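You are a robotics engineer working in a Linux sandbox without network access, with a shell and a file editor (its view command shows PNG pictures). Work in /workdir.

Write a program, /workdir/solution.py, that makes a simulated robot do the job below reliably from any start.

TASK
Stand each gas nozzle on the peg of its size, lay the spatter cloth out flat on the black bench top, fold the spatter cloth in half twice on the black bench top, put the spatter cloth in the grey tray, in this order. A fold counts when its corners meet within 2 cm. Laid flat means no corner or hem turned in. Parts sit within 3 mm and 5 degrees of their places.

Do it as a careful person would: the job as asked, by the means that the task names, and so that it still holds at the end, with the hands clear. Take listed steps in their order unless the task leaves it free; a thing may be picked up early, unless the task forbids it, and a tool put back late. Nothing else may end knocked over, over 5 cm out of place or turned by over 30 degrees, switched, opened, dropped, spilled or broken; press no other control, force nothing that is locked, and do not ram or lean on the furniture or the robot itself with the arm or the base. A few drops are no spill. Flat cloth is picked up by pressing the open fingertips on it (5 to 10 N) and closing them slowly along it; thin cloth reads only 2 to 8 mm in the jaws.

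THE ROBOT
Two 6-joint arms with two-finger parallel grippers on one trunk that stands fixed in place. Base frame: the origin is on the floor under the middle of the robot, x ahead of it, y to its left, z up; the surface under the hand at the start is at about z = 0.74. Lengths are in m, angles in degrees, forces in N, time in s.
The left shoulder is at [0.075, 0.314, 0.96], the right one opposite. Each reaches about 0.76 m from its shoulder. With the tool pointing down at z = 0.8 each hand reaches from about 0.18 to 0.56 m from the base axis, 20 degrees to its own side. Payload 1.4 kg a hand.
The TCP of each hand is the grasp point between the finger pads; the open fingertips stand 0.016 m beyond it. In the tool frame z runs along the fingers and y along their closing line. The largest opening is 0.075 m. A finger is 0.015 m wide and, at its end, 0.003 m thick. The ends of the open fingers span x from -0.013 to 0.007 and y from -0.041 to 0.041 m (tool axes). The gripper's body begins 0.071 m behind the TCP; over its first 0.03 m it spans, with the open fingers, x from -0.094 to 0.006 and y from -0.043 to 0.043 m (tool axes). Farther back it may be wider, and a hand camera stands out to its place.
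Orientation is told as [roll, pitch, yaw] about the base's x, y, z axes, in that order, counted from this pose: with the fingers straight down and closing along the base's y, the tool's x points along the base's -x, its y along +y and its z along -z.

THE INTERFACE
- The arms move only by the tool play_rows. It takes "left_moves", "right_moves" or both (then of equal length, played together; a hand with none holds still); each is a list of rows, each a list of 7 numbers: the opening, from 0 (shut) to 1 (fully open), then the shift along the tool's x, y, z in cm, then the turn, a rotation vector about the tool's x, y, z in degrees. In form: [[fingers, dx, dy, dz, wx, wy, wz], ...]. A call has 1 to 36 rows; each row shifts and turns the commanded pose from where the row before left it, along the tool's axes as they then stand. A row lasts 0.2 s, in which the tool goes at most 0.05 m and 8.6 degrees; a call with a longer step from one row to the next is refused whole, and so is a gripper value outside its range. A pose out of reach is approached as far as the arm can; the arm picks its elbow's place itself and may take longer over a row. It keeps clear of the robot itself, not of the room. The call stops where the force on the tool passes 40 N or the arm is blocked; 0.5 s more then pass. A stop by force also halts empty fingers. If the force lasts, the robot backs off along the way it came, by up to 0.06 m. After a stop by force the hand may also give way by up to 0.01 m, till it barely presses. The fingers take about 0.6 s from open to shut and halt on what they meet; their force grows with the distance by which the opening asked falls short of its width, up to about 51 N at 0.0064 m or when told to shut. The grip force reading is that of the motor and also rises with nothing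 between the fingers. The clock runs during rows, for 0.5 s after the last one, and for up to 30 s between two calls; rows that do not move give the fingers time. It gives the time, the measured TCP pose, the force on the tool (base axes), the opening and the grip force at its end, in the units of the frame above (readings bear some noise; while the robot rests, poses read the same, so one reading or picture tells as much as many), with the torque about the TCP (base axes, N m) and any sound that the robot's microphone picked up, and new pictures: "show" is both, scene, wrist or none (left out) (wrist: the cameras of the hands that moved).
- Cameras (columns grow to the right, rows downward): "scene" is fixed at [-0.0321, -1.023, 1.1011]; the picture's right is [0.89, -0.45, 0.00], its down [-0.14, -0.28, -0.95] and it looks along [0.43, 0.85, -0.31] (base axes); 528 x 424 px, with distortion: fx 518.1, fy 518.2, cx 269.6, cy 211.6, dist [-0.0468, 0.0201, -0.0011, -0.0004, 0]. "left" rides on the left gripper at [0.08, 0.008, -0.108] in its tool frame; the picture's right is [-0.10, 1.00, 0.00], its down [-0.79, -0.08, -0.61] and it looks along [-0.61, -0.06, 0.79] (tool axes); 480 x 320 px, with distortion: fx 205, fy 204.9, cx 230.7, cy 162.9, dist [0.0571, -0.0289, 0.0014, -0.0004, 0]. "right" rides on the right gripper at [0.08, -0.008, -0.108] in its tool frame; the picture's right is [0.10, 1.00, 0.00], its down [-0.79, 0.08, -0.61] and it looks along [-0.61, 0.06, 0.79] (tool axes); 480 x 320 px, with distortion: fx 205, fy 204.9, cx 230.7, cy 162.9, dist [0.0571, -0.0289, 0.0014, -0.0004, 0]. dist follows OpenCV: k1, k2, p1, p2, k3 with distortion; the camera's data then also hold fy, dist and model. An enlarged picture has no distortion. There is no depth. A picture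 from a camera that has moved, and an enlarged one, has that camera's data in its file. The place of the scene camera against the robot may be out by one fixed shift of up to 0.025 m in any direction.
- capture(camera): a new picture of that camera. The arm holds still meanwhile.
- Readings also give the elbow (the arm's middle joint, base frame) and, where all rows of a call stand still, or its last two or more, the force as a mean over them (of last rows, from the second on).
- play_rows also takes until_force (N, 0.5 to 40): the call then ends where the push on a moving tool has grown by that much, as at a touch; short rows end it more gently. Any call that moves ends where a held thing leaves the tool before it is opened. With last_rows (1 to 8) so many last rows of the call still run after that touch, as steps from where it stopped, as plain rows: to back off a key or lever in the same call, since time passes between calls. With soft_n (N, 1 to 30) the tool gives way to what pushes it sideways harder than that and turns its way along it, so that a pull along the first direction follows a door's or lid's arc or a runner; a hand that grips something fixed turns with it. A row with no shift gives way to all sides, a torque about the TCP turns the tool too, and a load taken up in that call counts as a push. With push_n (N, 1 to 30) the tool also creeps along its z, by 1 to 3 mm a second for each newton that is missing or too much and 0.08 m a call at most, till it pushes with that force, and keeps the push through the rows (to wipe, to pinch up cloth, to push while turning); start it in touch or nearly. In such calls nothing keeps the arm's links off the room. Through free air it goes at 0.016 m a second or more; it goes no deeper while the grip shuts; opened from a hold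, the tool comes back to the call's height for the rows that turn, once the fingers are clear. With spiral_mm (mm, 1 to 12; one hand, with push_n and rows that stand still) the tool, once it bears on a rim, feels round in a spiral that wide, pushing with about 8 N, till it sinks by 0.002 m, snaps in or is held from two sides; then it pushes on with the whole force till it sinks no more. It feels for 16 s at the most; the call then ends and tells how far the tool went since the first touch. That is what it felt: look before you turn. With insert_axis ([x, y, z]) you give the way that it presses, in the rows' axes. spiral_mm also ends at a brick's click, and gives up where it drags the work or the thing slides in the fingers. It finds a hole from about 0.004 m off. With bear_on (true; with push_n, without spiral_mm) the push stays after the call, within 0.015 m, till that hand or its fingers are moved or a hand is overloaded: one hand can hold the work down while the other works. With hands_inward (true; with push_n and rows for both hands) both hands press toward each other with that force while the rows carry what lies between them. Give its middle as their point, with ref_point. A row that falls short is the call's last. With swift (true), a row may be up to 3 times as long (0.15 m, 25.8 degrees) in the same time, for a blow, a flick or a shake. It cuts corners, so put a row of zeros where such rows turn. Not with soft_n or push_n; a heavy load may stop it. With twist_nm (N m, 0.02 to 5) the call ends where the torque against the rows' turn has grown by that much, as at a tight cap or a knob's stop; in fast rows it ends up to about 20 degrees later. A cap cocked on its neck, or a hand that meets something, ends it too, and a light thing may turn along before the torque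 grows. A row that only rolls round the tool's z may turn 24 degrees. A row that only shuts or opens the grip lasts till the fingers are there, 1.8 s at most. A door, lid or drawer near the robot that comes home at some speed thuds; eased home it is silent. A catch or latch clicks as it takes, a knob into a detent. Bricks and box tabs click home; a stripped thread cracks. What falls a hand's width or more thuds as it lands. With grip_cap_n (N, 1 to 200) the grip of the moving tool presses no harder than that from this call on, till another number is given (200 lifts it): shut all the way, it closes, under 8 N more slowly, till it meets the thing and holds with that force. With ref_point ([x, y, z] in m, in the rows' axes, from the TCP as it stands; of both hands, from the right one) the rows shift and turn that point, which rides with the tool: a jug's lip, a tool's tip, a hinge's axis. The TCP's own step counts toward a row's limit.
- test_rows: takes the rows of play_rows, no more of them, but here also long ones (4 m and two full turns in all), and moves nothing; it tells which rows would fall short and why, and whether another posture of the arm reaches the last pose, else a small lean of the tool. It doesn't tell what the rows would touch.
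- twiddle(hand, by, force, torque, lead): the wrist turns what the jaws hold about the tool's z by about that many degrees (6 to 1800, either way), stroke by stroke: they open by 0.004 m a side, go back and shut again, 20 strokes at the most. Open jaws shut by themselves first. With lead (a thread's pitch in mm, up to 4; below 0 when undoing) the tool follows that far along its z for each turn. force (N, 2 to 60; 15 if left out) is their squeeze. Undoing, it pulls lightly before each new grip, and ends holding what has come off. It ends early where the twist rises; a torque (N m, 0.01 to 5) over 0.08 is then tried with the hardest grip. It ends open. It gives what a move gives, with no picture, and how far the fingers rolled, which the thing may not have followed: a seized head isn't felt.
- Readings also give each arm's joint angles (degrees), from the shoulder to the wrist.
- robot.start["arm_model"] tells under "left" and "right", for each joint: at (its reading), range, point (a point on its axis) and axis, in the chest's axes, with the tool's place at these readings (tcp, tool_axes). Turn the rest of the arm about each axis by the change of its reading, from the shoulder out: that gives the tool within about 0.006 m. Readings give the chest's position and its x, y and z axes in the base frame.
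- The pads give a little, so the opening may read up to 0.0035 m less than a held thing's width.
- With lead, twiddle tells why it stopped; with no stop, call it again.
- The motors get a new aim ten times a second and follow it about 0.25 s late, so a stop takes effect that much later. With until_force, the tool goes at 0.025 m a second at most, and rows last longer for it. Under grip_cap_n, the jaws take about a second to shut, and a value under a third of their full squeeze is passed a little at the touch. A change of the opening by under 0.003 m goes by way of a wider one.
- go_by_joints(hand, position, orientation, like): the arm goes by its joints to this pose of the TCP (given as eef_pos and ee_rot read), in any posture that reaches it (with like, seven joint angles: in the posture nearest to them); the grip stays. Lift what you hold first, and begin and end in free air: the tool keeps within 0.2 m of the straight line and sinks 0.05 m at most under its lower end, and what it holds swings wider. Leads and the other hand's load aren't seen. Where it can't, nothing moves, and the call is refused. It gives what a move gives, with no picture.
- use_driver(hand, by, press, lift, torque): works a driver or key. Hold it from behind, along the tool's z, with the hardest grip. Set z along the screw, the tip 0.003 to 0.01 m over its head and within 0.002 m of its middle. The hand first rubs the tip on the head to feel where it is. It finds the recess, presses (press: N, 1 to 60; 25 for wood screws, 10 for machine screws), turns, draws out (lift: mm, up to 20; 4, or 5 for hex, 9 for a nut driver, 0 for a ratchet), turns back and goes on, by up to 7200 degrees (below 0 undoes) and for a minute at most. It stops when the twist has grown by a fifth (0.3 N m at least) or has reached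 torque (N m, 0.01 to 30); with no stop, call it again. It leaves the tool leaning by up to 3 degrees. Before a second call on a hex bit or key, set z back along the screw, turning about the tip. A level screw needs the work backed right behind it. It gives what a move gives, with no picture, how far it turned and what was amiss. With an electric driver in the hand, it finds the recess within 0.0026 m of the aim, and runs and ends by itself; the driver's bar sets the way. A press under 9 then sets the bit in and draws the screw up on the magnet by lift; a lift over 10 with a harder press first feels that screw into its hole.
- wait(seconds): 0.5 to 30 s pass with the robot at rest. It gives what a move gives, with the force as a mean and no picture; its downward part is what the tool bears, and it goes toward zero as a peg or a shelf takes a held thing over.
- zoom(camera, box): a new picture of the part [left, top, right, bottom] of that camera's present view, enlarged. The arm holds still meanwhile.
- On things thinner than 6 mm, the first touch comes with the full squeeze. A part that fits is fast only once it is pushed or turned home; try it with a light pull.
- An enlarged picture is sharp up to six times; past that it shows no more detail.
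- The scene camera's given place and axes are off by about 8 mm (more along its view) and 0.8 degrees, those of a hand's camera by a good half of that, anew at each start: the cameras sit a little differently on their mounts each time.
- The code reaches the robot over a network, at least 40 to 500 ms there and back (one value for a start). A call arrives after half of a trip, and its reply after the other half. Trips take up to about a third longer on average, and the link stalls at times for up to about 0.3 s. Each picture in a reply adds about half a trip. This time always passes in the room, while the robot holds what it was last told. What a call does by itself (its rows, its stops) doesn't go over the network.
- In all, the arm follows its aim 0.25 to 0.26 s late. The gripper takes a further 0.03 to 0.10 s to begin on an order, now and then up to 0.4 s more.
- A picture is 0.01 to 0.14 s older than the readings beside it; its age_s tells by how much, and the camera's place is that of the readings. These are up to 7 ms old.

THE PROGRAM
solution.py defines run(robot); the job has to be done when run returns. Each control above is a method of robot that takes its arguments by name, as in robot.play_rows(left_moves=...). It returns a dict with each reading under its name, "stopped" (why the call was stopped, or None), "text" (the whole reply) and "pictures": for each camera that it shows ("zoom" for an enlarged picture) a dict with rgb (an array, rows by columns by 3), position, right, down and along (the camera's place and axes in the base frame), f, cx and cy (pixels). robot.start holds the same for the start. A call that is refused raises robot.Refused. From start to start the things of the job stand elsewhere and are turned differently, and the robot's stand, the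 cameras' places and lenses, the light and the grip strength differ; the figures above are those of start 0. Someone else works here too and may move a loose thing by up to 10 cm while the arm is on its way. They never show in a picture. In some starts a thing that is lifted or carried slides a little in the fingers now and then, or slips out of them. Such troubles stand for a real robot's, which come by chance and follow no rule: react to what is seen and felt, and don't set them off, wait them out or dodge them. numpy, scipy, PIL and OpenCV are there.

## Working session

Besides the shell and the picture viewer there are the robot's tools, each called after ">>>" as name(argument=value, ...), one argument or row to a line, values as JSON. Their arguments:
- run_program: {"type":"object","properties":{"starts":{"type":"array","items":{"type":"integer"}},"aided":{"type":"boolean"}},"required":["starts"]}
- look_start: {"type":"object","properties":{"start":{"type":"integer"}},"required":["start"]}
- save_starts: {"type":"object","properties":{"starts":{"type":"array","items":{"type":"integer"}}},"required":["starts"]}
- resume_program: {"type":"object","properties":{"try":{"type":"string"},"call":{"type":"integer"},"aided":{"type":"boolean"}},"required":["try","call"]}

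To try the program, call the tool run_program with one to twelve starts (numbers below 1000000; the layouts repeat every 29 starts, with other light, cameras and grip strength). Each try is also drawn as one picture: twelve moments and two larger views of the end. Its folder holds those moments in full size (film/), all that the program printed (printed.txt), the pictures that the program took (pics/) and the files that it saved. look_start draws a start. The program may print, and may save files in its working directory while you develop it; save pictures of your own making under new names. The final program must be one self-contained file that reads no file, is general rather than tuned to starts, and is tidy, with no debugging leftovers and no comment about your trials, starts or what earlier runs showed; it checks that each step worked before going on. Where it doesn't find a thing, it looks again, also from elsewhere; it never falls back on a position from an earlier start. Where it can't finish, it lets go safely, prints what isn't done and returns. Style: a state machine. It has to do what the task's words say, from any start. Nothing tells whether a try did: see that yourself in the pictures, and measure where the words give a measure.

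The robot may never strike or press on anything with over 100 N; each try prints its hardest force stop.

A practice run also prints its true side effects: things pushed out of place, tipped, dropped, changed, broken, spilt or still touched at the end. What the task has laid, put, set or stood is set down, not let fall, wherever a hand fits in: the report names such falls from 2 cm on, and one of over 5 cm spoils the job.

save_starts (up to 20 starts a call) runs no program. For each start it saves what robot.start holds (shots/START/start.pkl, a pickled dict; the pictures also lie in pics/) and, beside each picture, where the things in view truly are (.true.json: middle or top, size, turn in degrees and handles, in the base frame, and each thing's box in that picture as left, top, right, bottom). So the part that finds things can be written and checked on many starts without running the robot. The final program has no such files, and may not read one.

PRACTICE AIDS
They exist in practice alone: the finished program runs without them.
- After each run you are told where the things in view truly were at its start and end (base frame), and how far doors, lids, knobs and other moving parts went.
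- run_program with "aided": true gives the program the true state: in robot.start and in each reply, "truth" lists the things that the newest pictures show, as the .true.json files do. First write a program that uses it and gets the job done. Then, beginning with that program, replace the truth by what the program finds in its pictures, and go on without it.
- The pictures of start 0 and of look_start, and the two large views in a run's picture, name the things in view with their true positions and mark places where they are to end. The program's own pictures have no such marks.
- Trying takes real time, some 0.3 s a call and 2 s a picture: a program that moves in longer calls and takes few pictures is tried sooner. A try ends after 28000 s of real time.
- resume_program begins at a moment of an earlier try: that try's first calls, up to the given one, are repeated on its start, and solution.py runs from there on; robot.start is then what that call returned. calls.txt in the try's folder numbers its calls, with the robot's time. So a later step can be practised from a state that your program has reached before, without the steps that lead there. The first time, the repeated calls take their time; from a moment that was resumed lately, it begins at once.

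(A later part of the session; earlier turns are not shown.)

>>> run_program(
  starts=[70,71,72,73,74,75,76,77,78,79,80,81],
)

```text
start 70: the program ran to its end; ended at 861 s after 740 calls; force stops 0; side effects: none; picture: runs/098_start70/film.png
truly, at the start (base frame, m): ten millimetre gas nozzle middle [0.528, 0.384, 0.756], turned 43.0 degrees; thirteen millimetre gas nozzle middle [0.351, 0.332, 0.758], turned 38.0 degrees; sixteen millimetre gas nozzle middle [0.3, 0.436, 0.759], turned -132.0 degrees; nineteen millimetre gas nozzle middle [0.488, 0.318, 0.761], turned 132.0 degrees; twenty-two millimetre gas nozzle middle [0.613, 0.315, 0.762], turned -105.0 degrees; twenty-five millimetre gas nozzle middle [0.659, 0.384, 0.763], turned -75.0 degrees; spatter cloth middle [0.499, -0.086, 0.745], its own corners [[0.467, -0.119, 0.744], [0.383, -0.316, 0.741], [0.396, -0.183, 0.742], [0.653, 0.144, 0.765]], 52% lying open; black bench top top [0.6, -0.08, 0.74], turned -90.0 degrees; grey tray top [0.535, -0.498, 0.744], turned -88.0 degrees; wide bush middle [0.445, 0.74, 0.757], turned -90.0 degrees; corner boss middle [0.5, 0.74, 0.757], turned -90.0 degrees; wide bush middle [0.445, 0.79, 0.757], turned -90.0 degrees; slotted top plate middle [0.37, 0.835, 0.766], turned -90.0 degrees; corner boss middle [0.5, 0.79, 0.757], turned -90.0 degrees
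truly, at the end (base frame, m): ten millimetre gas nozzle middle [0.335, 0.21, 0.77], turned 26.0 degrees; thirteen millimetre gas nozzle middle [0.389, 0.21, 0.772], turned 33.0 degrees; sixteen millimetre gas nozzle middle [0.441, 0.21, 0.773], turned -145.0 degrees; nineteen millimetre gas nozzle middle [0.494, 0.209, 0.775], turned 130.0 degrees; twenty-two millimetre gas nozzle middle [0.548, 0.21, 0.776], turned -108.0 degrees; twenty-five millimetre gas nozzle middle [0.6, 0.21, 0.777], turned -93.0 degrees; spatter cloth middle [0.502, -0.491, 0.75], its own corners [[0.44, -0.384, 0.755], [0.446, -0.37, 0.753], [0.439, -0.37, 0.764], [0.441, -0.374, 0.762]], 26% lying open; black bench top top [0.6, -0.08, 0.74], turned -90.0 degrees; grey tray top [0.535, -0.498, 0.744], turned -88.0 degrees; grey tray middle [0.535, -0.498, 0.757], turned -88.0 degrees
0 s: survey
35 s: find_nozzles
50 s: move_nozzle
84 s: move_nozzle
124 s: move_nozzle
166 s: move_nozzle
203 s: move_nozzle
236 s: move_nozzle
  the 10 mm nozzle does not go on its peg
394 s: find_nozzles
397 s: move_nozzle
455 s: find_nozzles
455 s: find_tray
466 s: check_flat
470 s: spread_out
546 s: check_flat
553 s: lay_near_hem
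593 s: check_flat
597 s: fold_first
638 s: check_halved
646 s: turn_lengthways
669 s: check_halved
677 s: fold_second
722 s: wipe
786 s: check_quartered
797 s: turn_to_tray
817 s: check_quartered
826 s: put_in_tray
858 s: check_tray

start 71: the program ran to its end; ended at 1025 s after 641 calls; force stops 0; side effects: none; picture: runs/098_start71/film.png
truly, at the start (base frame, m): ten millimetre gas nozzle middle [0.314, 0.54, 0.756], turned 133.0 degrees; thirteen millimetre gas nozzle middle [0.326, 0.598, 0.758], turned 101.0 degrees; sixteen millimetre gas nozzle middle [0.33, 0.645, 0.759], turned 124.0 degrees; nineteen millimetre gas nozzle middle [0.566, 0.495, 0.761], turned 91.0 degrees; twenty-two millimetre gas nozzle middle [0.439, 0.523, 0.762], turned 78.0 degrees; twenty-five millimetre gas nozzle middle [0.403, 0.636, 0.763], turned 177.0 degrees; spatter cloth middle [0.496, 0.102, 0.745], its own corners [[0.457, 0.078, 0.744], [0.33, -0.095, 0.741], [0.372, 0.031, 0.742], [0.706, 0.284, 0.76]], 52% lying open; black bench top top [0.6, 0.12, 0.74], turned -90.0 degrees; grey tray top [0.465, -0.274, 0.744], turned -101.0 degrees; grey tray middle [0.465, -0.274, 0.757], turned -101.0 degrees
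truly, at the end (base frame, m): ten millimetre gas nozzle middle [0.335, 0.41, 0.77], turned 131.0 degrees; thirteen millimetre gas nozzle middle [0.388, 0.41, 0.772], turned 94.0 degrees; sixteen millimetre gas nozzle middle [0.441, 0.41, 0.773], turned 2.0 degrees; nineteen millimetre gas nozzle middle [0.494, 0.41, 0.775], turned 95.0 degrees; twenty-two millimetre gas nozzle middle [0.547, 0.41, 0.776], turned 29.0 degrees; twenty-five millimetre gas nozzle middle [0.599, 0.41, 0.777], turned 175.0 degrees; spatter cloth middle [0.439, -0.269, 0.749], its own corners [[0.43, -0.139, 0.756], [0.42, -0.139, 0.746], [0.424, -0.133, 0.759], [0.429, -0.141, 0.755]], 27% lying open; black bench top top [0.6, 0.12, 0.74], turned -90.0 degrees; grey tray top [0.465, -0.274, 0.744], turned -101.0 degrees; grey tray middle [0.465, -0.274, 0.757], turned -101.0 degrees
0 s: survey
54 s: find_nozzles
55 s: move_nozzle
103 s: move_nozzle
  the 22 mm nozzle is not as it was seen before
110 s: find_nozzles
112 s: move_nozzle
159 s: move_nozzle
205 s: move_nozzle
260 s: move_nozzle
324 s: move_nozzle
369 s: find_nozzles
369 s: find_tray
382 s: check_flat
388 s: spread_out
477 s: check_flat
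487 s: lay_near_hem
544 s: check_flat
550 s: draw_far_hem
568 s: check_flat
576 s: lay_far_hem
625 s: check_flat
634 s: lay_near_hem
703 s: check_flat
712 s: draw_far_hem
730 s: check_flat
740 s: fold_first
785 s: check_halved
794 s: turn_lengthways
822 s: check_halved
830 s: fold_second
873 s: wipe
942 s: check_quartered
954 s: turn_to_tray
977 s: check_quartered
986 s: put_in_tray
1021 s: check_tray

start 72: the program ran to its end; ended at 1201 s after 808 calls; force stops 0; side effects: none; picture: runs/098_start72/film.png
truly, at the start (base frame, m): ten millimetre gas nozzle middle [0.405, 0.496, 0.756], turned 58.0 degrees; thirteen millimetre gas nozzle middle [0.295, 0.395, 0.758], turned -3.0 degrees; sixteen millimetre gas nozzle middle [0.34, 0.44, 0.759], turned -85.0 degrees; nineteen millimetre gas nozzle middle [0.488, 0.425, 0.761], turned 105.0 degrees; twenty-two millimetre gas nozzle middle [0.538, 0.446, 0.762], turned 90.0 degrees; twenty-five millimetre gas nozzle middle [0.411, 0.404, 0.763], turned 34.0 degrees; spatter cloth middle [0.346, 0.026, 0.745], its own corners [[0.308, 0.0, 0.744], [0.187, -0.177, 0.741], [0.226, -0.05, 0.742], [0.541, 0.222, 0.765]], 52% lying open; black bench top top [0.5, 0.02, 0.74], turned -90.0 degrees; grey tray top [0.422, -0.388, 0.744], turned -93.0 degrees; grey tray middle [0.422, -0.388, 0.757], turned -93.0 degrees; wide bush middle [0.345, 0.84, 0.757], turned -90.0 degrees
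truly, at the end (base frame, m): ten millimetre gas nozzle middle [0.235, 0.31, 0.77], turned 62.0 degrees; thirteen millimetre gas nozzle middle [0.288, 0.31, 0.772], turned -4.0 degrees; sixteen millimetre gas nozzle middle [0.341, 0.31, 0.773], turned -83.0 degrees; nineteen millimetre gas nozzle middle [0.394, 0.31, 0.775], turned 109.0 degrees; twenty-two millimetre gas nozzle middle [0.447, 0.31, 0.776], turned 84.0 degrees; twenty-five millimetre gas nozzle middle [0.5, 0.31, 0.777], turned 38.0 degrees; spatter cloth middle [0.361, 0.048, 0.744], its own corners [[0.264, 0.236, 0.769], [0.209, -0.147, 0.741], [0.56, -0.142, 0.744], [0.468, 0.273, 0.741]], 80% lying open; black bench top top [0.5, 0.02, 0.74], turned -90.0 degrees; grey tray top [0.422, -0.388, 0.744], turned -93.0 degrees; grey tray middle [0.422, -0.388, 0.757], turned -93.0 degrees
0 s: survey
37 s: find_nozzles
39 s: move_nozzle
81 s: move_nozzle
118 s: move_nozzle
176 s: move_nozzle
230 s: move_nozzle
263 s: move_nozzle
304 s: find_nozzles
304 s: find_tray
315 s: check_flat
318 s: spread_out
385 s: check_flat
393 s: lay_near_hem
446 s: check_flat
453 s: wipe_corner
478 s: check_flat
485 s: wipe_corner
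508 s: check_flat
514 s: lay_far_hem
570 s: check_flat
576 s: lay_near_hem
612 s: check_flat
619 s: wipe_corner
641 s: check_flat
651 s: lay_far_hem
692 s: check_flat
698 s: spread_out
748 s: check_flat
754 s: wipe_corner
776 s: check_flat
782 s: wipe_corner
808 s: check_flat
815 s: lay_near_hem
863 s: check_flat
870 s: wipe_corner
892 s: check_flat
902 s: lay_far_hem
945 s: check_flat
951 s: lay_near_hem
999 s: check_flat
1004 s: wipe_corner
1026 s: check_flat
1032 s: wipe_corner
1056 s: check_flat
1063 s: lay_far_hem
1122 s: check_flat
1130 s: spread_out
1165 s: check_flat
1171 s: wipe_corner
Not done: lay the cloth flat; fold the cloth once; fold the cloth twice; put the cloth in the tray

start 73: the program ran to its end; ended at 1584 s after 907 calls; force stops 0; side effects: none; picture: runs/098_start73/film.png
truly, at the start (base frame, m): ten millimetre gas nozzle middle [0.484, 0.332, 0.756], turned 55.0 degrees; thirteen millimetre gas nozzle middle [0.242, 0.337, 0.758], turned 8.0 degrees; sixteen millimetre gas nozzle middle [0.338, 0.437, 0.759], turned 64.0 degrees; nineteen millimetre gas nozzle middle [0.273, 0.418, 0.761], turned -112.0 degrees; twenty-two millimetre gas nozzle middle [0.481, 0.428, 0.762], turned 149.0 degrees; twenty-five millimetre gas nozzle middle [0.236, 0.484, 0.763], turned -33.0 degrees; spatter cloth middle [0.349, -0.047, 0.745], its own corners [[0.315, -0.076, 0.745], [0.214, -0.27, 0.744], [0.239, -0.135, 0.742], [0.515, 0.175, 0.766]], 52% lying open; black bench top top [0.5, -0.03, 0.74], turned -90.0 degrees; grey tray top [0.316, -0.401, 0.744], turned -89.0 degrees; grey tray middle [0.316, -0.401, 0.757], turned -89.0 degrees; nozzle leaflet middle [0.708, 0.29, 0.873], turned -86.0 degrees
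truly, at the end (base frame, m): ten millimetre gas nozzle middle [0.235, 0.26, 0.77], turned 8.0 degrees; thirteen millimetre gas nozzle middle [0.288, 0.26, 0.772], turned 7.0 degrees; sixteen millimetre gas nozzle middle [0.341, 0.26, 0.773], turned 66.0 degrees; nineteen millimetre gas nozzle middle [0.394, 0.26, 0.775], turned -156.0 degrees; twenty-two millimetre gas nozzle middle [0.447, 0.26, 0.776], turned 146.0 degrees; twenty-five millimetre gas nozzle middle [0.5, 0.26, 0.777], turned -33.0 degrees; spatter cloth middle [0.416, 0.038, 0.743], its own corners [[0.237, 0.218, 0.741], [0.246, -0.159, 0.741], [0.584, -0.104, 0.745], [0.573, 0.241, 0.748]], 83% lying open; black bench top top [0.5, -0.03, 0.74], turned -90.0 degrees; grey tray top [0.416, -0.354, 0.744], turned -132.0 degrees; grey tray middle [0.416, -0.354, 0.757], turned -132.0 degrees; wide bush middle [0.345, 0.79, 0.757], turned -90.0 degrees; corner boss middle [0.4, 0.79, 0.757], turned -90.0 degrees; wide bush middle [0.345, 0.84, 0.757], turned -90.0 degrees; corner boss middle [0.45, 0.79, 0.757], turned -90.0 degrees; corner boss middle [0.4, 0.84, 0.757], turned -90.0 degrees; slotted top plate middle [0.27, 0.885, 0.766], turned -90.0 degrees
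0 s: survey
45 s: find_nozzles
47 s: move_nozzle
94 s: move_nozzle
176 s: move_nozzle
245 s: move_nozzle
305 s: move_nozzle
344 s: move_nozzle
412 s: find_nozzles
412 s: find_tray
426 s: check_flat
430 s: spread_out
516 s: check_flat
524 s: wipe_corner
556 s: check_flat
566 s: wipe_corner
591 s: check_flat
601 s: lay_near_hem
693 s: check_flat
698 s: draw_far_hem
717 s: check_flat
724 s: wipe_corner
752 s: check_flat
767 s: wipe_corner
799 s: check_flat
811 s: lay_far_hem
880 s: check_flat
887 s: lay_near_hem
964 s: check_flat
982 s: draw_far_hem
1001 s: check_flat
1011 s: lay_far_hem
1079 s: check_flat
1088 s: lay_near_hem
1177 s: check_flat
1182 s: lay_far_hem
1247 s: check_flat
1258 s: lay_near_hem
1311 s: check_flat
1316 s: draw_far_hem
1335 s: check_flat
1341 s: lay_far_hem
1398 s: check_flat
1408 s: lay_near_hem
1453 s: check_flat
1462 s: wipe_corner
1493 s: check_flat
1503 s: wipe_corner
1535 s: check_flat
1550 s: wipe_corner
Not done: lay the cloth flat; fold the cloth once; fold the cloth twice; put the cloth in the tray

start 74: the program ran to its end; ended at 107 s after 64 calls; force stops 0; side effects: none; picture: runs/098_start74/film.png
truly, at the start (base frame, m): ten millimetre gas nozzle middle [0.509, 0.462, 0.756], turned 104.0 degrees; thirteen millimetre gas nozzle middle [0.572, 0.454, 0.758], turned 134.0 degrees; sixteen millimetre gas nozzle middle [0.584, 0.519, 0.759], turned -167.0 degrees; nineteen millimetre gas nozzle middle [0.449, 0.542, 0.761], turned -46.0 degrees; twenty-two millimetre gas nozzle middle [0.389, 0.542, 0.762], turned -120.0 degrees; twenty-five millimetre gas nozzle middle [0.351, 0.387, 0.763], turned 68.0 degrees; spatter cloth middle [0.45, 0.046, 0.745], its own corners [[0.417, 0.014, 0.744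], [0.323, -0.178, 0.741], [0.342, -0.046, 0.742], [0.614, 0.269, 0.765]], 51% lying open; black bench top top [0.6, 0.02, 0.74], turned -90.0 degrees; grey tray top [0.45, -0.38, 0.744], turned -72.0 degrees; wide bush middle [0.445, 0.84, 0.757], turned -90.0 degrees; corner boss middle [0.5, 0.84, 0.757], turned -90.0 degrees; wide bush middle [0.445, 0.89, 0.757], turned -90.0 degrees; slotted top plate middle [0.37, 0.935, 0.766], turned -90.0 degrees; grey tray middle [0.45, -0.38, 0.757], turned -72.0 degrees; corner boss middle [0.5, 0.89, 0.757], turned -90.0 degrees; corner boss middle [0.55, 0.84, 0.757], turned -90.0 degrees
truly, at the end (base frame, m): ten millimetre gas nozzle middle [0.509, 0.462, 0.756], turned 104.0 degrees; thirteen millimetre gas nozzle middle [0.572, 0.454, 0.758], turned 134.0 degrees; sixteen millimetre gas nozzle middle [0.584, 0.519, 0.759], turned -167.0 degrees; nineteen millimetre gas nozzle middle [0.449, 0.542, 0.761], turned -46.0 degrees; twenty-two millimetre gas nozzle middle [0.389, 0.542, 0.762], turned -120.0 degrees; twenty-five millimetre gas nozzle middle [0.351, 0.387, 0.763], turned 68.0 degrees; spatter cloth middle [0.45, 0.046, 0.745], its own corners [[0.417, 0.014, 0.744], [0.323, -0.178, 0.741], [0.342, -0.046, 0.742], [0.614, 0.269, 0.765]], 51% lying open; black bench top top [0.6, 0.02, 0.74], turned -90.0 degrees; grey tray top [0.45, -0.38, 0.744], turned -72.0 degrees; grey tray middle [0.45, -0.38, 0.757], turned -72.0 degrees
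0 s: survey
  the peg strip is not seen well enough
33 s: survey
  the peg strip is not seen well enough
67 s: survey
  the peg strip is not seen well enough
Not done: stand the nozzles on their pegs; lay the cloth flat; fold the cloth once; fold the cloth twice; put the cloth in the tray

start 75: the program ran to its end; ended at 1335 s after 1147 calls; force stops 0; side effects: none; picture: runs/098_start75/film.png
truly, at the start (base frame, m): ten millimetre gas nozzle middle [0.581, 0.482, 0.756], turned 22.0 degrees; thirteen millimetre gas nozzle middle [0.456, 0.399, 0.758], turned -76.0 degrees; sixteen millimetre gas nozzle middle [0.408, 0.299, 0.759], turned 171.0 degrees; nineteen millimetre gas nozzle middle [0.53, 0.393, 0.761], turned 13.0 degrees; twenty-two millimetre gas nozzle middle [0.595, 0.361, 0.762], turned 129.0 degrees; twenty-five millimetre gas nozzle middle [0.286, 0.37, 0.763], turned 22.0 degrees; spatter cloth middle [0.406, -0.053, 0.745], its own corners [[0.368, -0.078, 0.744], [0.246, -0.255, 0.741], [0.285, -0.127, 0.742], [0.602, 0.142, 0.765]], 52% lying open; black bench top top [0.55, -0.08, 0.74], turned -90.0 degrees; grey tray top [0.437, -0.46, 0.744], turned -85.0 degrees; wide bush middle [0.395, 0.74, 0.757], turned -90.0 degrees; corner boss middle [0.45, 0.74, 0.757], turned -90.0 degrees; wide bush middle [0.395, 0.79, 0.757], turned -90.0 degrees; slotted top plate middle [0.32, 0.835, 0.766], turned -90.0 degrees; corner boss middle [0.5, 0.74, 0.757], turned -90.0 degrees; corner boss middle [0.45, 0.79, 0.757], turned -90.0 degrees; corner boss middle [0.5, 0.79, 0.757], turned -90.0 degrees
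truly, at the end (base frame, m): ten millimetre gas nozzle middle [0.285, 0.21, 0.77], turned 36.0 degrees; thirteen millimetre gas nozzle middle [0.338, 0.21, 0.772], turned -78.0 degrees; sixteen millimetre gas nozzle middle [0.391, 0.21, 0.773], turned 177.0 degrees; nineteen millimetre gas nozzle middle [0.444, 0.21, 0.775], turned 9.0 degrees; spatter cloth middle [0.42, -0.464, 0.749], its own corners [[0.373, -0.349, 0.753], [0.376, -0.339, 0.746], [0.378, -0.333, 0.761], [0.379, -0.339, 0.758]], 27% lying open; black bench top top [0.55, -0.08, 0.74], turned -90.0 degrees; grey tray top [0.437, -0.46, 0.744], turned -85.0 degrees; grey tray middle [0.437, -0.46, 0.757], turned -85.0 degrees
0 s: survey
36 s: find_nozzles
42 s: move_nozzle
  the 25 mm nozzle does not go on its peg
257 s: find_nozzles
260 s: move_nozzle
  the 25 mm nozzle does not go on its peg
440 s: find_nozzles
442 s: move_nozzle
484 s: move_nozzle
525 s: move_nozzle
564 s: move_nozzle
602 s: move_nozzle
638 s: move_nozzle
782 s: find_nozzles
782 s: find_tray
793 s: check_flat
797 s: spread_out
862 s: check_flat
870 s: lay_near_hem
918 s: check_flat
922 s: draw_far_hem
937 s: check_flat
943 s: fold_first
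  the cloth is not held at its middle
980 s: check_flat
993 s: lay_near_hem
1045 s: check_flat
1050 s: draw_far_hem
1064 s: check_flat
1070 s: fold_first
1112 s: check_halved
1120 s: turn_lengthways
1143 s: check_halved
1150 s: fold_second
1192 s: wipe
1255 s: check_quartered
1268 s: turn_to_tray
1288 s: check_quartered
1298 s: put_in_tray
1332 s: check_tray

start 76: the program ran to its end; ended at 679 s after 510 calls; force stops 0; side effects: none; picture: runs/098_start76/film.png
truly, at the start (base frame, m): ten millimetre gas nozzle middle [0.244, 0.343, 0.756], turned 112.0 degrees; thirteen millimetre gas nozzle middle [0.552, 0.328, 0.758], turned 166.0 degrees; sixteen millimetre gas nozzle middle [0.272, 0.416, 0.759], turned 148.0 degrees; nineteen millimetre gas nozzle middle [0.367, 0.366, 0.761], turned 73.0 degrees; twenty-two millimetre gas nozzle middle [0.421, 0.375, 0.762], turned -176.0 degrees; twenty-five millimetre gas nozzle middle [0.495, 0.384, 0.763], turned -37.0 degrees; spatter cloth middle [0.46, -0.013, 0.745], its own corners [[0.421, -0.037, 0.744], [0.288, -0.205, 0.741], [0.336, -0.08, 0.742], [0.668, 0.17, 0.765]], 52% lying open; black bench top top [0.55, -0.03, 0.74], turned -90.0 degrees; grey tray top [0.465, -0.442, 0.744], turned -82.0 degrees; wide bush middle [0.395, 0.79, 0.757], turned -90.0 degrees; corner boss middle [0.45, 0.79, 0.757], turned -90.0 degrees; wide bush middle [0.395, 0.84, 0.757], turned -90.0 degrees; grey tray middle [0.465, -0.442, 0.757], turned -82.0 degrees; slotted top plate middle [0.32, 0.885, 0.766], turned -90.0 degrees; corner boss middle [0.5, 0.79, 0.757], turned -90.0 degrees
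truly, at the end (base frame, m): thirteen millimetre gas nozzle middle [0.338, 0.26, 0.772], turned 105.0 degrees; sixteen millimetre gas nozzle middle [0.391, 0.26, 0.773], turned 153.0 degrees; nineteen millimetre gas nozzle middle [0.444, 0.26, 0.775], turned 76.0 degrees; twenty-two millimetre gas nozzle middle [0.498, 0.26, 0.776], turned -173.0 degrees; twenty-five millimetre gas nozzle middle [0.55, 0.26, 0.777], turned -37.0 degrees; spatter cloth middle [0.492, -0.459, 0.753], its own corners [[0.455, -0.34, 0.76], [0.431, -0.349, 0.745], [0.45, -0.328, 0.748], [0.441, -0.339, 0.75]], 25% lying open; black bench top top [0.55, -0.03, 0.74], turned -90.0 degrees; grey tray top [0.465, -0.442, 0.744], turned -82.0 degrees; grey tray middle [0.465, -0.442, 0.757], turned -82.0 degrees; wide bush middle [0.395, 0.79, 0.757], turned -90.0 degrees; corner boss middle [0.45, 0.79, 0.757], turned -90.0 degrees; wide bush middle [0.395, 0.84, 0.757], turned -90.0 degrees
0 s: survey
36 s: find_nozzles
46 s: move_nozzle
85 s: move_nozzle
127 s: move_nozzle
161 s: move_nozzle
197 s: move_nozzle
231 s: move_nozzle
277 s: find_nozzles
277 s: find_tray
288 s: check_flat
294 s: spread_out
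355 s: check_flat
363 s: lay_near_hem
402 s: check_flat
406 s: fold_first
456 s: check_halved
464 s: turn_lengthways
488 s: check_halved
495 s: fold_second
541 s: wipe
603 s: check_quartered
614 s: turn_to_tray
634 s: check_quartered
644 s: put_in_tray
676 s: check_tray

start 77: the program ran to its end; ended at 1640 s after 1040 calls; force stops 8, the hardest at 40 N; side effects: none; picture: runs/098_start77/film.png
truly, at the start (base frame, m): ten millimetre gas nozzle middle [0.467, 0.511, 0.756], turned 60.0 degrees; thirteen millimetre gas nozzle middle [0.607, 0.463, 0.758], turned 38.0 degrees; sixteen millimetre gas nozzle middle [0.603, 0.4, 0.759], turned 104.0 degrees; nineteen millimetre gas nozzle middle [0.492, 0.409, 0.761], turned -12.0 degrees; twenty-two millimetre gas nozzle middle [0.346, 0.403, 0.762], turned 43.0 degrees; twenty-five millimetre gas nozzle middle [0.4, 0.502, 0.763], turned 41.0 degrees; spatter cloth middle [0.446, 0.015, 0.745], its own corners [[0.404, -0.006, 0.744], [0.265, -0.169, 0.741], [0.317, -0.046, 0.742], [0.668, 0.178, 0.76]], 51% lying open; black bench top top [0.55, 0.02, 0.74], turned -90.0 degrees; grey tray top [0.449, -0.39, 0.744], turned -92.0 degrees; grey tray middle [0.449, -0.39, 0.757], turned -92.0 degrees
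truly, at the end (base frame, m): twenty-two millimetre gas nozzle middle [0.497, 0.31, 0.776], turned 43.0 degrees; twenty-five millimetre gas nozzle middle [0.55, 0.31, 0.777], turned 39.0 degrees; spatter cloth middle [0.416, -0.412, 0.753], its own corners [[0.367, -0.289, 0.751], [0.357, -0.299, 0.745], [0.355, -0.29, 0.747], [0.36, -0.288, 0.748]], 24% lying open; black bench top top [0.55, 0.02, 0.74], turned -90.0 degrees; grey tray top [0.449, -0.39, 0.744], turned -92.0 degrees; grey tray middle [0.449, -0.39, 0.757], turned -92.0 degrees
0 s: survey
41 s: find_nozzles
42 s: move_nozzle
95 s: move_nozzle
160 s: move_nozzle
203 s: move_nozzle
  the 16 mm nozzle is not as it was seen before
208 s: find_nozzles
208 s: move_nozzle
  the 13 mm nozzle is not in the fingers
230 s: find_nozzles
245 s: move_nozzle
360 s: move_nozzle
  no nozzle can be taken
360 s: find_nozzles
364 s: move_nozzle
408 s: move_nozzle
  no nozzle can be taken
408 s: find_nozzles
412 s: move_nozzle
487 s: find_nozzles
487 s: find_tray
501 s: check_flat
508 s: spread_out
579 s: check_flat
587 s: wipe_corner
614 s: check_flat
623 s: lay_near_hem
682 s: check_flat
688 s: wipe_corner
714 s: check_flat
723 s: lay_near_hem
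796 s: check_flat
802 s: lay_far_hem
875 s: check_flat
884 s: lay_near_hem
959 s: check_flat
964 s: fold_first
  the cloth is not held at its middle
1007 s: check_flat
1023 s: lay_near_hem
1077 s: check_flat
1082 s: draw_far_hem
1098 s: check_flat
1106 s: wipe_corner
1133 s: check_flat
1140 s: lay_far_hem
1181 s: check_flat
1187 s: lay_near_hem
1241 s: check_flat
1249 s: fold_first
  the cloth is not held at its middle
1288 s: check_flat
1301 s: lay_near_hem
1361 s: check_flat
1372 s: fold_first
1421 s: check_halved
1429 s: turn_lengthways
1455 s: check_halved
1463 s: fold_second
1504 s: wipe
  the hands do not get to their places
1540 s: check_quartered
1555 s: turn_to_tray
1576 s: check_quartered
1587 s: put_in_tray
  the folded cloth lies too near the tray
1587 s: check_quartered
1593 s: put_in_tray
1636 s: check_tray

start 78: the program ran to its end; ended at 716 s after 569 calls; force stops 0; side effects: none; picture: runs/098_start78/film.png
truly, at the start (base frame, m): ten millimetre gas nozzle middle [0.322, 0.466, 0.756], turned 17.0 degrees; thirteen millimetre gas nozzle middle [0.444, 0.328, 0.758], turned 23.0 degrees; sixteen millimetre gas nozzle middle [0.313, 0.325, 0.759], turned -15.0 degrees; nineteen millimetre gas nozzle middle [0.311, 0.389, 0.761], turned -18.0 degrees; twenty-two millimetre gas nozzle middle [0.527, 0.513, 0.762], turned -100.0 degrees; twenty-five millimetre gas nozzle middle [0.459, 0.384, 0.763], turned -45.0 degrees; spatter cloth middle [0.449, -0.036, 0.745], its own corners [[0.407, -0.058, 0.744], [0.271, -0.222, 0.741], [0.322, -0.099, 0.742], [0.665, 0.135, 0.764]], 52% lying open; black bench top top [0.55, -0.03, 0.74], turned -90.0 degrees; grey tray top [0.451, -0.444, 0.744], turned -88.0 degrees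; nozzle leaflet middle [0.711, 0.342, 0.873], turned -89.0 degrees
truly, at the end (base frame, m): ten millimetre gas nozzle middle [0.285, 0.26, 0.77], turned 14.0 degrees; thirteen millimetre gas nozzle middle [0.338, 0.26, 0.772], turned 27.0 degrees; sixteen millimetre gas nozzle middle [0.391, 0.26, 0.773], turned -19.0 degrees; nineteen millimetre gas nozzle middle [0.444, 0.26, 0.775], turned -13.0 degrees; twenty-two millimetre gas nozzle middle [0.497, 0.26, 0.776], turned -100.0 degrees; twenty-five millimetre gas nozzle middle [0.55, 0.26, 0.777], turned -91.0 degrees; spatter cloth middle [0.295, 0.011, 0.751], its own corners [[0.2, 0.002, 0.741], [0.173, -0.053, 0.736], [0.2, -0.048, 0.743], [0.47, 0.123, 0.763]], 34% lying open; black bench top top [0.55, -0.03, 0.74], turned -90.0 degrees; grey tray top [0.451, -0.444, 0.744], turned -88.0 degrees; grey tray middle [0.451, -0.444, 0.757], turned -88.0 degrees; wide bush middle [0.395, 0.79, 0.757], turned -90.0 degrees; corner boss middle [0.45, 0.79, 0.757], turned -90.0 degrees; wide bush middle [0.395, 0.84, 0.757], turned -90.0 degrees
0 s: survey
39 s: find_nozzles
49 s: move_nozzle
235 s: move_nozzle
276 s: move_nozzle
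315 s: move_nozzle
354 s: move_nozzle
402 s: move_nozzle
440 s: find_nozzles
440 s: find_tray
453 s: check_flat
459 s: spread_out
  the flap does not come up by itself
555 s: check_flat
565 s: spread_out
621 s: check_flat
626 s: spread_out
  the hands do not get to their places
634 s: check_flat
639 s: spread_out
692 s: check_flat
700 s: spread_out
  the hands do not get to their places
708 s: check_flat
Not done: lay the cloth flat; fold the cloth once; fold the cloth twice; put the cloth in the tray

start 79: the program ran to its end; ended at 810 s after 626 calls; force stops 0; side effects: none; picture: runs/098_start79/film.png
truly, at the start (base frame, m): ten millimetre gas nozzle middle [0.378, 0.471, 0.756], turned 170.0 degrees; thirteen millimetre gas nozzle middle [0.285, 0.463, 0.758], turned 46.0 degrees; sixteen millimetre gas nozzle middle [0.468, 0.596, 0.759], turned -119.0 degrees; nineteen millimetre gas nozzle middle [0.408, 0.623, 0.761], turned 20.0 degrees; twenty-two millimetre gas nozzle middle [0.387, 0.542, 0.762], turned 0.0 degrees; twenty-five millimetre gas nozzle middle [0.571, 0.507, 0.763], turned -29.0 degrees; spatter cloth middle [0.515, 0.141, 0.745], its own corners [[0.477, 0.116, 0.744], [0.351, -0.058, 0.741], [0.393, 0.073, 0.742], [0.729, 0.32, 0.752]], 52% lying open; black bench top top [0.6, 0.12, 0.74], turned -90.0 degrees; grey tray top [0.555, -0.311, 0.744], turned -92.0 degrees
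truly, at the end (base frame, m): ten millimetre gas nozzle middle [0.335, 0.409, 0.77], turned 177.0 degrees; thirteen millimetre gas nozzle middle [0.388, 0.41, 0.772], turned 34.0 degrees; sixteen millimetre gas nozzle middle [0.441, 0.41, 0.773], turned -143.0 degrees; nineteen millimetre gas nozzle middle [0.494, 0.409, 0.775], turned 21.0 degrees; twenty-two millimetre gas nozzle middle [0.547, 0.409, 0.776], turned -5.0 degrees; twenty-five millimetre gas nozzle middle [0.6, 0.41, 0.777], turned -30.0 degrees; spatter cloth middle [0.545, -0.323, 0.749], its own corners [[0.523, -0.2, 0.759], [0.505, -0.197, 0.745], [0.506, -0.186, 0.748], [0.519, -0.189, 0.748]], 27% lying open; black bench top top [0.6, 0.12, 0.74], turned -90.0 degrees; grey tray top [0.555, -0.311, 0.744], turned -92.0 degrees; grey tray middle [0.555, -0.311, 0.757], turned -92.0 degrees
0 s: survey
46 s: find_nozzles
56 s: move_nozzle
121 s: move_nozzle
159 s: move_nozzle
194 s: move_nozzle
233 s: move_nozzle
268 s: move_nozzle
  the nozzle has slipped out
277 s: find_nozzles
281 s: move_nozzle
313 s: find_nozzles
313 s: find_tray
323 s: check_flat
326 s: spread_out
387 s: check_flat
394 s: lay_near_hem
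435 s: check_flat
440 s: fold_first
  the cloth is not held at its middle
475 s: check_flat
488 s: lay_near_hem
535 s: check_flat
540 s: fold_first
596 s: check_halved
605 s: turn_lengthways
630 s: check_halved
638 s: fold_second
677 s: wipe
736 s: check_quartered
747 s: turn_to_tray
766 s: check_quartered
776 s: put_in_tray
806 s: check_tray

start 80: the program ran to its end; ended at 938 s after 645 calls; force stops 0; side effects: none; picture: runs/098_start80/film.png
truly, at the start (base frame, m): ten millimetre gas nozzle middle [0.364, 0.447, 0.756], turned -70.0 degrees; thirteen millimetre gas nozzle middle [0.334, 0.523, 0.758], turned -20.0 degrees; sixteen millimetre gas nozzle middle [0.26, 0.543, 0.759], turned -109.0 degrees; nineteen millimetre gas nozzle middle [0.553, 0.397, 0.761], turned -17.0 degrees; twenty-two millimetre gas nozzle middle [0.474, 0.46, 0.762], turned -128.0 degrees; twenty-five millimetre gas nozzle middle [0.29, 0.457, 0.763], turned 60.0 degrees; spatter cloth middle [0.406, 0.011, 0.745], its own corners [[0.368, -0.015, 0.744], [0.247, -0.192, 0.741], [0.286, -0.064, 0.742], [0.601, 0.207, 0.765]], 52% lying open; black bench top top [0.5, 0.02, 0.74], turned -90.0 degrees; grey tray top [0.382, -0.388, 0.744], turned -92.0 degrees; wide bush middle [0.345, 0.84, 0.757], turned -90.0 degrees; corner boss middle [0.4, 0.84, 0.757], turned -90.0 degrees
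truly, at the end (base frame, m): ten millimetre gas nozzle middle [0.235, 0.309, 0.77], turned -72.0 degrees; thirteen millimetre gas nozzle middle [0.288, 0.31, 0.772], turned -15.0 degrees; sixteen millimetre gas nozzle middle [0.341, 0.31, 0.773], turned -113.0 degrees; nineteen millimetre gas nozzle middle [0.394, 0.31, 0.775], turned -15.0 degrees; twenty-two millimetre gas nozzle middle [0.447, 0.31, 0.776], turned -127.0 degrees; twenty-five millimetre gas nozzle middle [0.5, 0.309, 0.777], turned 57.0 degrees; spatter cloth middle [0.385, -0.113, 0.745], its own corners [[0.313, -0.002, 0.75], [0.32, -0.011, 0.741], [0.328, 0.009, 0.741], [0.304, -0.005, 0.741]], 28% lying open; black bench top top [0.5, 0.02, 0.74], turned -90.0 degrees; grey tray top [0.382, -0.388, 0.744], turned -92.0 degrees; grey tray middle [0.382, -0.388, 0.757], turned -92.0 degrees; wide bush middle [0.345, 0.84, 0.757], turned -90.0 degrees; corner boss middle [0.4, 0.84, 0.757], turned -90.0 degrees
0 s: survey
39 s: find_nozzles
41 s: move_nozzle
79 s: move_nozzle
117 s: move_nozzle
151 s: move_nozzle
201 s: move_nozzle
234 s: move_nozzle
282 s: find_nozzles
282 s: find_tray
293 s: check_flat
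296 s: spread_out
364 s: check_flat
382 s: lay_near_hem
432 s: check_flat
437 s: lay_near_hem
519 s: check_flat
524 s: draw_far_hem
539 s: check_flat
545 s: lay_far_hem
600 s: check_flat
608 s: lay_near_hem
670 s: check_flat
675 s: fold_first
712 s: check_halved
721 s: turn_lengthways
746 s: check_halved
755 s: fold_second
804 s: wipe
872 s: check_quartered
884 s: turn_to_tray
904 s: check_quartered
913 s: put_in_tray
  the folded cloth lies too near the tray
913 s: check_quartered
918 s: put_in_tray
  the folded cloth lies too near the tray
918 s: check_quartered
924 s: put_in_tray
  the folded cloth lies too near the tray
924 s: check_quartered
930 s: put_in_tray
  the folded cloth lies too near the tray
930 s: check_quartered
Not done: put the cloth in the tray

start 81: the program ran to its end; ended at 682 s after 514 calls; force stops 0; side effects: none; picture: runs/098_start81/film.png
truly, at the start (base frame, m): ten millimetre gas nozzle middle [0.388, 0.431, 0.756], turned -117.0 degrees; thirteen millimetre gas nozzle middle [0.471, 0.585, 0.758], turned -126.0 degrees; sixteen millimetre gas nozzle middle [0.313, 0.585, 0.759], turned 146.0 degrees; nineteen millimetre gas nozzle middle [0.603, 0.434, 0.761], turned -172.0 degrees; twenty-two millimetre gas nozzle middle [0.484, 0.489, 0.762], turned 14.0 degrees; twenty-five millimetre gas nozzle middle [0.34, 0.502, 0.763], turned -140.0 degrees; spatter cloth middle [0.433, 0.069, 0.745], its own corners [[0.4, 0.037, 0.744], [0.308, -0.156, 0.741], [0.326, -0.024, 0.742], [0.595, 0.293, 0.765]], 51% lying open; black bench top top [0.6, 0.07, 0.74], turned -90.0 degrees; grey tray top [0.537, -0.304, 0.744], turned -82.0 degrees
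truly, at the end (base frame, m): ten millimetre gas nozzle middle [0.335, 0.36, 0.77], turned -116.0 degrees; thirteen millimetre gas nozzle middle [0.388, 0.36, 0.772], turned -143.0 degrees; sixteen millimetre gas nozzle middle [0.441, 0.36, 0.773], turned 146.0 degrees; nineteen millimetre gas nozzle middle [0.494, 0.36, 0.775], turned -177.0 degrees; twenty-two millimetre gas nozzle middle [0.547, 0.359, 0.776], turned 16.0 degrees; twenty-five millimetre gas nozzle middle [0.6, 0.36, 0.777], turned -139.0 degrees; spatter cloth middle [0.508, -0.312, 0.755], its own corners [[0.444, -0.192, 0.753], [0.447, -0.201, 0.745], [0.445, -0.19, 0.747], [0.446, -0.191, 0.749]], 23% lying open; black bench top top [0.6, 0.07, 0.74], turned -90.0 degrees; grey tray top [0.537, -0.304, 0.744], turned -82.0 degrees; grey tray middle [0.537, -0.304, 0.757], turned -82.0 degrees
0 s: survey
46 s: find_nozzles
62 s: move_nozzle
104 s: move_nozzle
140 s: move_nozzle
177 s: move_nozzle
212 s: move_nozzle
247 s: move_nozzle
285 s: find_nozzles
285 s: find_tray
296 s: check_flat
299 s: spread_out
374 s: check_flat
383 s: lay_near_hem
421 s: check_flat
426 s: fold_first
468 s: check_halved
476 s: turn_lengthways
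500 s: check_halved
509 s: fold_second
548 s: wipe
607 s: check_quartered
619 s: turn_to_tray
638 s: check_quartered
646 s: put_in_tray
678 s: check_tray
```

```bash
cd /workdir; for d in runs/098_*; do echo $d $(stat -c '%y' $d/pics/$(ls $d/pics | head -1) | cut -c12-19) $(stat -c '%y' $d/film.png | cut -c12-19) $(ls $d/pics/*.png | wc -l); done; cat src/50_survey.py; ls runs/098_start74/pics | head -40
```

```text
runs/098_start70 00:00:00 00:00:00 106
runs/098_start71 00:00:00 00:00:00 115
runs/098_start72 00:00:00 00:00:00 122
runs/098_start73 00:00:00 00:00:00 145
runs/098_start74 00:00:00 00:00:00 32
runs/098_start75 00:00:00 00:00:00 126
runs/098_start76 00:00:00 00:00:00 91
runs/098_start77 00:00:00 00:00:00 181
runs/098_start78 00:00:00 00:00:00 92
runs/098_start79 00:00:00 00:00:00 110
runs/098_start80 00:00:00 00:00:00 118
runs/098_start81 00:00:00 00:00:00 99


# ---------------------------------------------------------------- the survey

class Survey:
    """Finds the peg strip and learns from it how the hands lie against their readings."""

    FIRST_LOOKS = [(0.33, 0.22, 75), (0.33, 0.40, -75), (0.33, 0.05, 75), (0.40, 0.30, 0),
                   (0.25, 0.45, 0), (0.30, -0.05, 0)]
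    # along and across the strip, the camera's distance, the hand's yaw
    LEFT_LOOKS = [(0.0, 0.06, 0.3, 70), (-0.03, 0.08, 0.27, -75), (0.05, 0.0, 0.24, -10),
                  (-0.08, -0.02, 0.22, -40)]
    # the hand's place against the strip's near end, its height and its yaw
    RIGHT_LOOKS = [(0.08, -0.2, 0.93, 75), (0.02, -0.13, 0.86, 20), (0.12, -0.1, 0.88, 45),
                   (0.04, -0.17, 0.92, -30)]

    def __init__(self, left, right):
        self.left, self.right = left, right
        self.calibration, self.views = None, []

    @property
    def strip(self):
        return self.calibration.strip

    def make(self):
        self.right.park()
        self.views = [self.find_strip()]
        for x, y, distance, yaw in self.LEFT_LOOKS:
            self.take(self.left.look_at(self.strip.point(x, y), distance, yaw))
        self.left.park()
        for x, y, z, yaw in self.RIGHT_LOOKS:
            p = at(self.strip.point(-PLATE[0] / 2) + [x, y, 0], z)
            self.take(self.right.look_from(p, yaw))
        return self.refine()

    def find_strip(self):
        for x, y, yaw in self.FIRST_LOOKS:
            view = self.left.look_from([x, y, 0.97], yaw)
            rough = spot_strip(view)
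            if rough is None:
                continue
            ways = [Strip(*rough.pose[:2], rough.pose[2] + half) for half in (0, np.pi)]
            fit, strip = max(((way.search(view, (0.012, 0.04)), way) for way in ways),
                             key=lambda pair: pair[0].hits)
            if fit.share > 0.5 and fit.hits > 60:
                self.calibration = Calibration([self.left, self.right], strip)
                self.calibration.add(view, fit)
                return view
        raise Trouble('the peg strip is not to be seen')

    def take(self, view):
        if view is not None:
            self.views.append(view)
            self.learn(view, (0.008, 0.04))

    def learn(self, view, sigma):
        fit = self.strip.search(view.arm.placed(view), sigma)
        if fit.share > 0.5 and fit.hits > 40:
            self.calibration.add(view, fit)
            return True
        return False

    def refine(self):
        """Goes through all views again with the cameras' mounts measured."""
        arms = [self.left, self.right]
        for arm in arms:
            arm.find_fingers([view for view in self.views if view.arm is arm])
        self.calibration = Calibration(arms, self.strip)
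        found = [self.strip.search(view.arm.placed(view), (0.006, 0.02)) for view in self.views]
        good = [(view, fit) for view, fit in zip(self.views, found)
                if fit.share > 0.5 and fit.hits > 40]
        self.calibration.add_all(good)
        return all(sum(view.arm is arm for view, _ in good) >= 2 for arm in arms)
000_left.json
000_left.png
000_right.json
000_right.png
000_scene.json
000_scene.png
001_left.json
001_left.png
002_right.json
002_right.png
006_left.json
006_left.png
008_left.json
008_left.png
011_left.json
011_left.png
013_left.json
013_left.png
015_left.json
015_left.png
020_right.json
020_right.png
022_right.json
022_right.png
024_right.json
024_right.png
027_right.json
027_right.png
031_left.json
031_left.png
033_left.json
033_left.png
036_left.json
036_left.png
038_left.json
038_left.png
040_left.json
040_left.png
045_right.json
045_right.png
```

View /workdir/runs/098_start74/film.png

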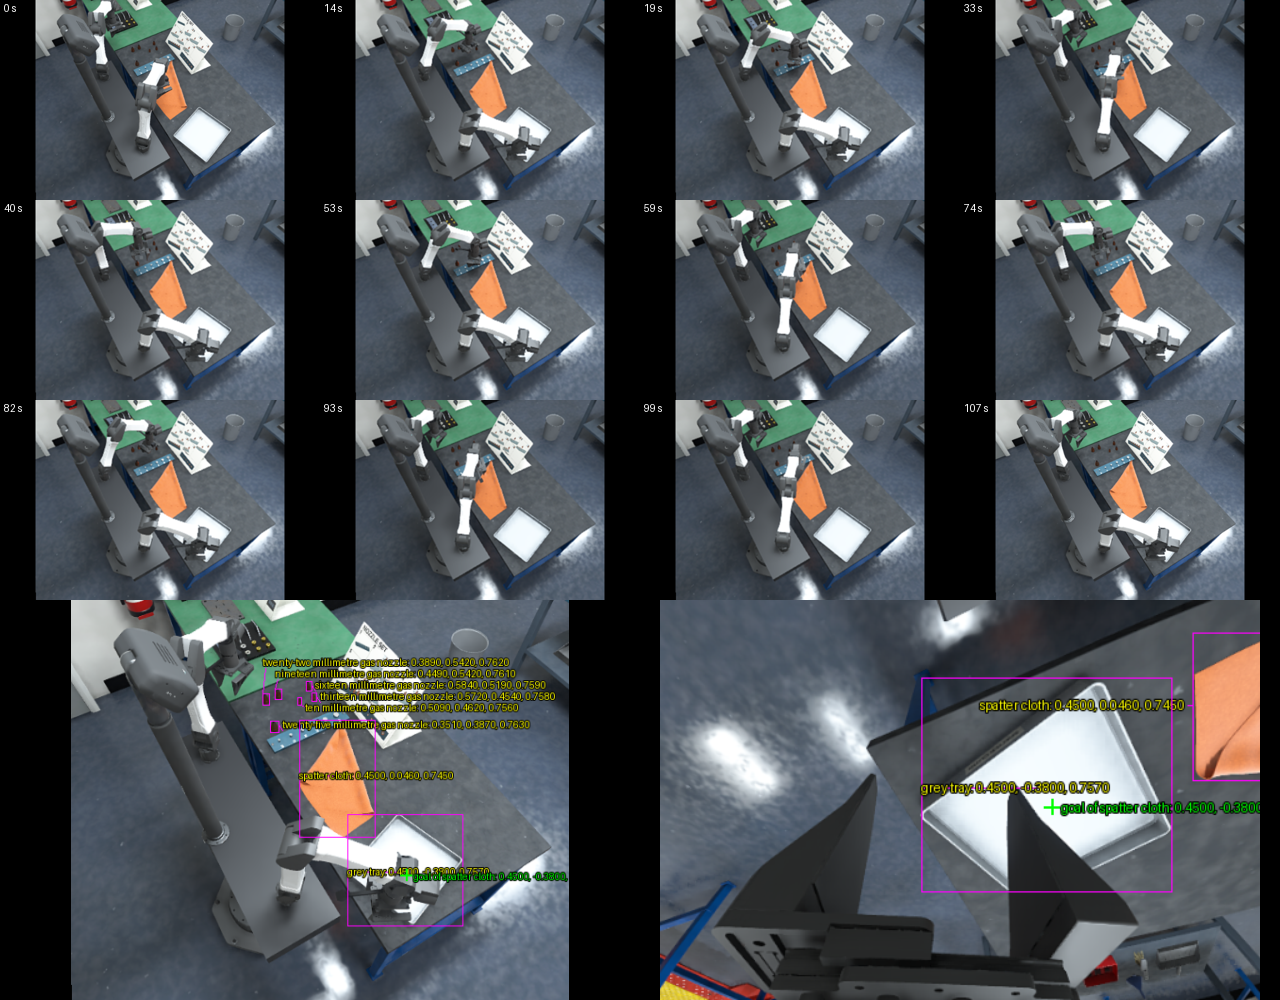

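```bash
cd /workdir; sed -n 1,260p src/20_vision.py | grep -n "class Strip" ; awk '/^class Strip/,/^class Tray/' src/20_vision.py | head -130
```

```text
class Strip:
    """Where the peg strip lies; its own x runs from the smallest peg to the largest."""

    def __init__(self, x, y, yaw):
        self.pose = np.array([x, y, yaw])
        self.p, self.R = np.array([x, y, BENCH]), turn(UP * yaw)

    def point(self, x, y=0.0, z=0.0):
        return self.p + self.R @ [x, y, z]

    def seat(self, size):
        return self.point(PEG_X[size], 0.0, PLATE[2])

    def space(self):
        """Points round the strip with the nozzles on it."""
        return np.array([self.point(x, y * wide, z) for x in np.linspace(-0.16, 0.16, 17)
                         for y in (-1, 1) for wide, z in ((0.022, PLATE[2]), (0.014, 0.06))])

    def covers(self, point, margin=0.0):
        return bool((np.abs((point - self.p) @ self.R)[:2] < PLATE[:2] / 2 + margin).all())

    def fit(self, view, sigma, reaches, x=None):
        """Fits the correction of the camera's pose that puts the strip on its picture."""
        view = copy.copy(view)
        brown = cv2.dilate((view.warmth > 0.22).astype(np.uint8), np.ones((7, 7)))
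        view.hidden = view.hidden | brown
        parts = [(PLATE_BODY, -view.warmth, 0.012, 8, 1.0)]
        parts += [(head, view.warmth, 0.012, 3, 1.0) for head in PEG_HEADS]

        def placing(x):
            back = (turn(x[3:]) @ view.R).T
            return back @ self.R, back @ (self.p - view.p - x[:3])

        return Fit(view, parts, placing, np.repeat(sigma, 3), reaches, x)

    def search(self, view, sigma):
        """Like fit, for a camera whose pose may be degrees out."""
        starts = [np.r_[0, 0, 0, x, y, 0] * sigma[1] for x in (-1, 0, 1) for y in (-1, 0, 1)]
        fits = [self.fit(view, sigma, (14, 9, 6, 4, 2), x) for x in starts]
        return max(fits, key=lambda fit: fit.hits)


def spot_strip(view):
    """A rough place of the strip: the best match of a blue bar in the view from above."""
    grid = Grid(view.p[:2] - 0.55, view.p[:2] + 0.55, 0.005)
    blue = (view.warmth < -0.06) & (view.redness < -0.04) & (view.light > 5.0)
    votes = blue - 0.3 * (np.abs(view.warmth) < 0.06)
    match, place, yaw = best_box(view, votes, grid, BENCH + PLATE[2], PLATE, range(-90, 90, 6))
    return Strip(*place, np.radians(yaw)) if match > 0.3 else None


# ---------------------------------------------------------------- nozzles

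def nozzle_radius(size):
    return size / 2000 + 0.0035


def nozzle_height(size):
    return 0.024 + 0.0009 * size


def nozzle_rings(size):
    """Foot, shoulder, neck and mouth of a nozzle, and the bore in its mouth."""
    radius, height = nozzle_radius(size), nozzle_height(size)
    neck = 0.48 * radius + 0.0015
    body = np.vstack([ring(radius - 0.0004, 0.0), ring(radius, 0.39 * height),
                      ring(neck, height - 0.003), ring(neck - 0.0009, height)])
    return body, ring(0.342 * radius, height)


class Nozzle:
    """A nozzle as fitted to a picture: the middle of its foot (p) and its axis."""

    def __init__(self, view, size, p, axis, sigma, reaches):
        body, bore = nozzle_rings(size)
        parts = [(body, view.warmth, 0.02, 2.5, nozzle_height(size) - 0.0035)]
        if unit(view.p - p) @ axis > 0.25:
            parts.append((bore, -view.light, 0.06, 2.5, 1.0))
        axes = upright_to(axis)
        middle = UP * nozzle_height(size) / 2
        centre = p + axes @ middle

        def placing(x):
            R = turn(x[3:]) @ axes
            return view.R.T @ R, view.R.T @ (centre + x[:3] - R @ middle - view.p)

        fit = Fit(view, parts, placing, sigma, reaches)
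        self.size, self.axis = size, turn(fit.x[3:]) @ axis
        self.centre = centre + fit.x[:3]
        self.p = self.centre - self.axis * middle[2]
        self.share, self.worth = fit.share, fit.hits * fit.share
        self.fits = fit.share > 0.55 and fit.hits > 25
        self.upright = self.axis[2] > 0.7


class Patch:
    """Something of a nozzle's colour in a picture: its convex outline and its place."""

    def __init__(self, view, pixels):
        self.hull = cv2.convexHull(pixels.astype(np.float32))
        self.place = view.on_plane(pixels.mean(0), BENCH + 0.015)[0]
        self.whole = bool(((pixels > 1) & (pixels < view.size - 2)).all())


def brown_patches(view):
    brown = (view.warmth > 0.12) & (view.redness > 0.06) & (view.hidden == 0)
    brown = cv2.morphologyEx(brown.astype(np.uint8), cv2.MORPH_OPEN, np.ones((3, 3)))
    count, labels = cv2.connectedComponents(brown)
    patches = []
    for part in (labels == k for k in range(1, count)):
        patch = Patch(view, np.argwhere(part)[:, ::-1])
        area = part.sum() * (view.local(patch.place)[0, 2] / view.f) ** 2
        copper = (np.median(view.light[part]) < 6.15
                  and np.median(view.redness[part] / view.warmth[part]) > 0.4)
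        if copper and length(patch.place - view.p) < 0.55 and 0.00006 < area < 0.0035:
            patches.append(patch)
    return patches


def middle_of_area(hull):
    moments = cv2.moments(hull)
    return np.array([moments['m10'], moments['m01']]) / max(moments['m00'], 1e-6)


def nozzle_reaches(view, place):
    reach = np.clip(0.007 * view.f / length(place - view.p), 4, 30)
    return reach, reach * 0.6, max(2.5, reach * 0.3), 2.5


def standing_nozzle(view, place, z, sizes=SIZES):
```

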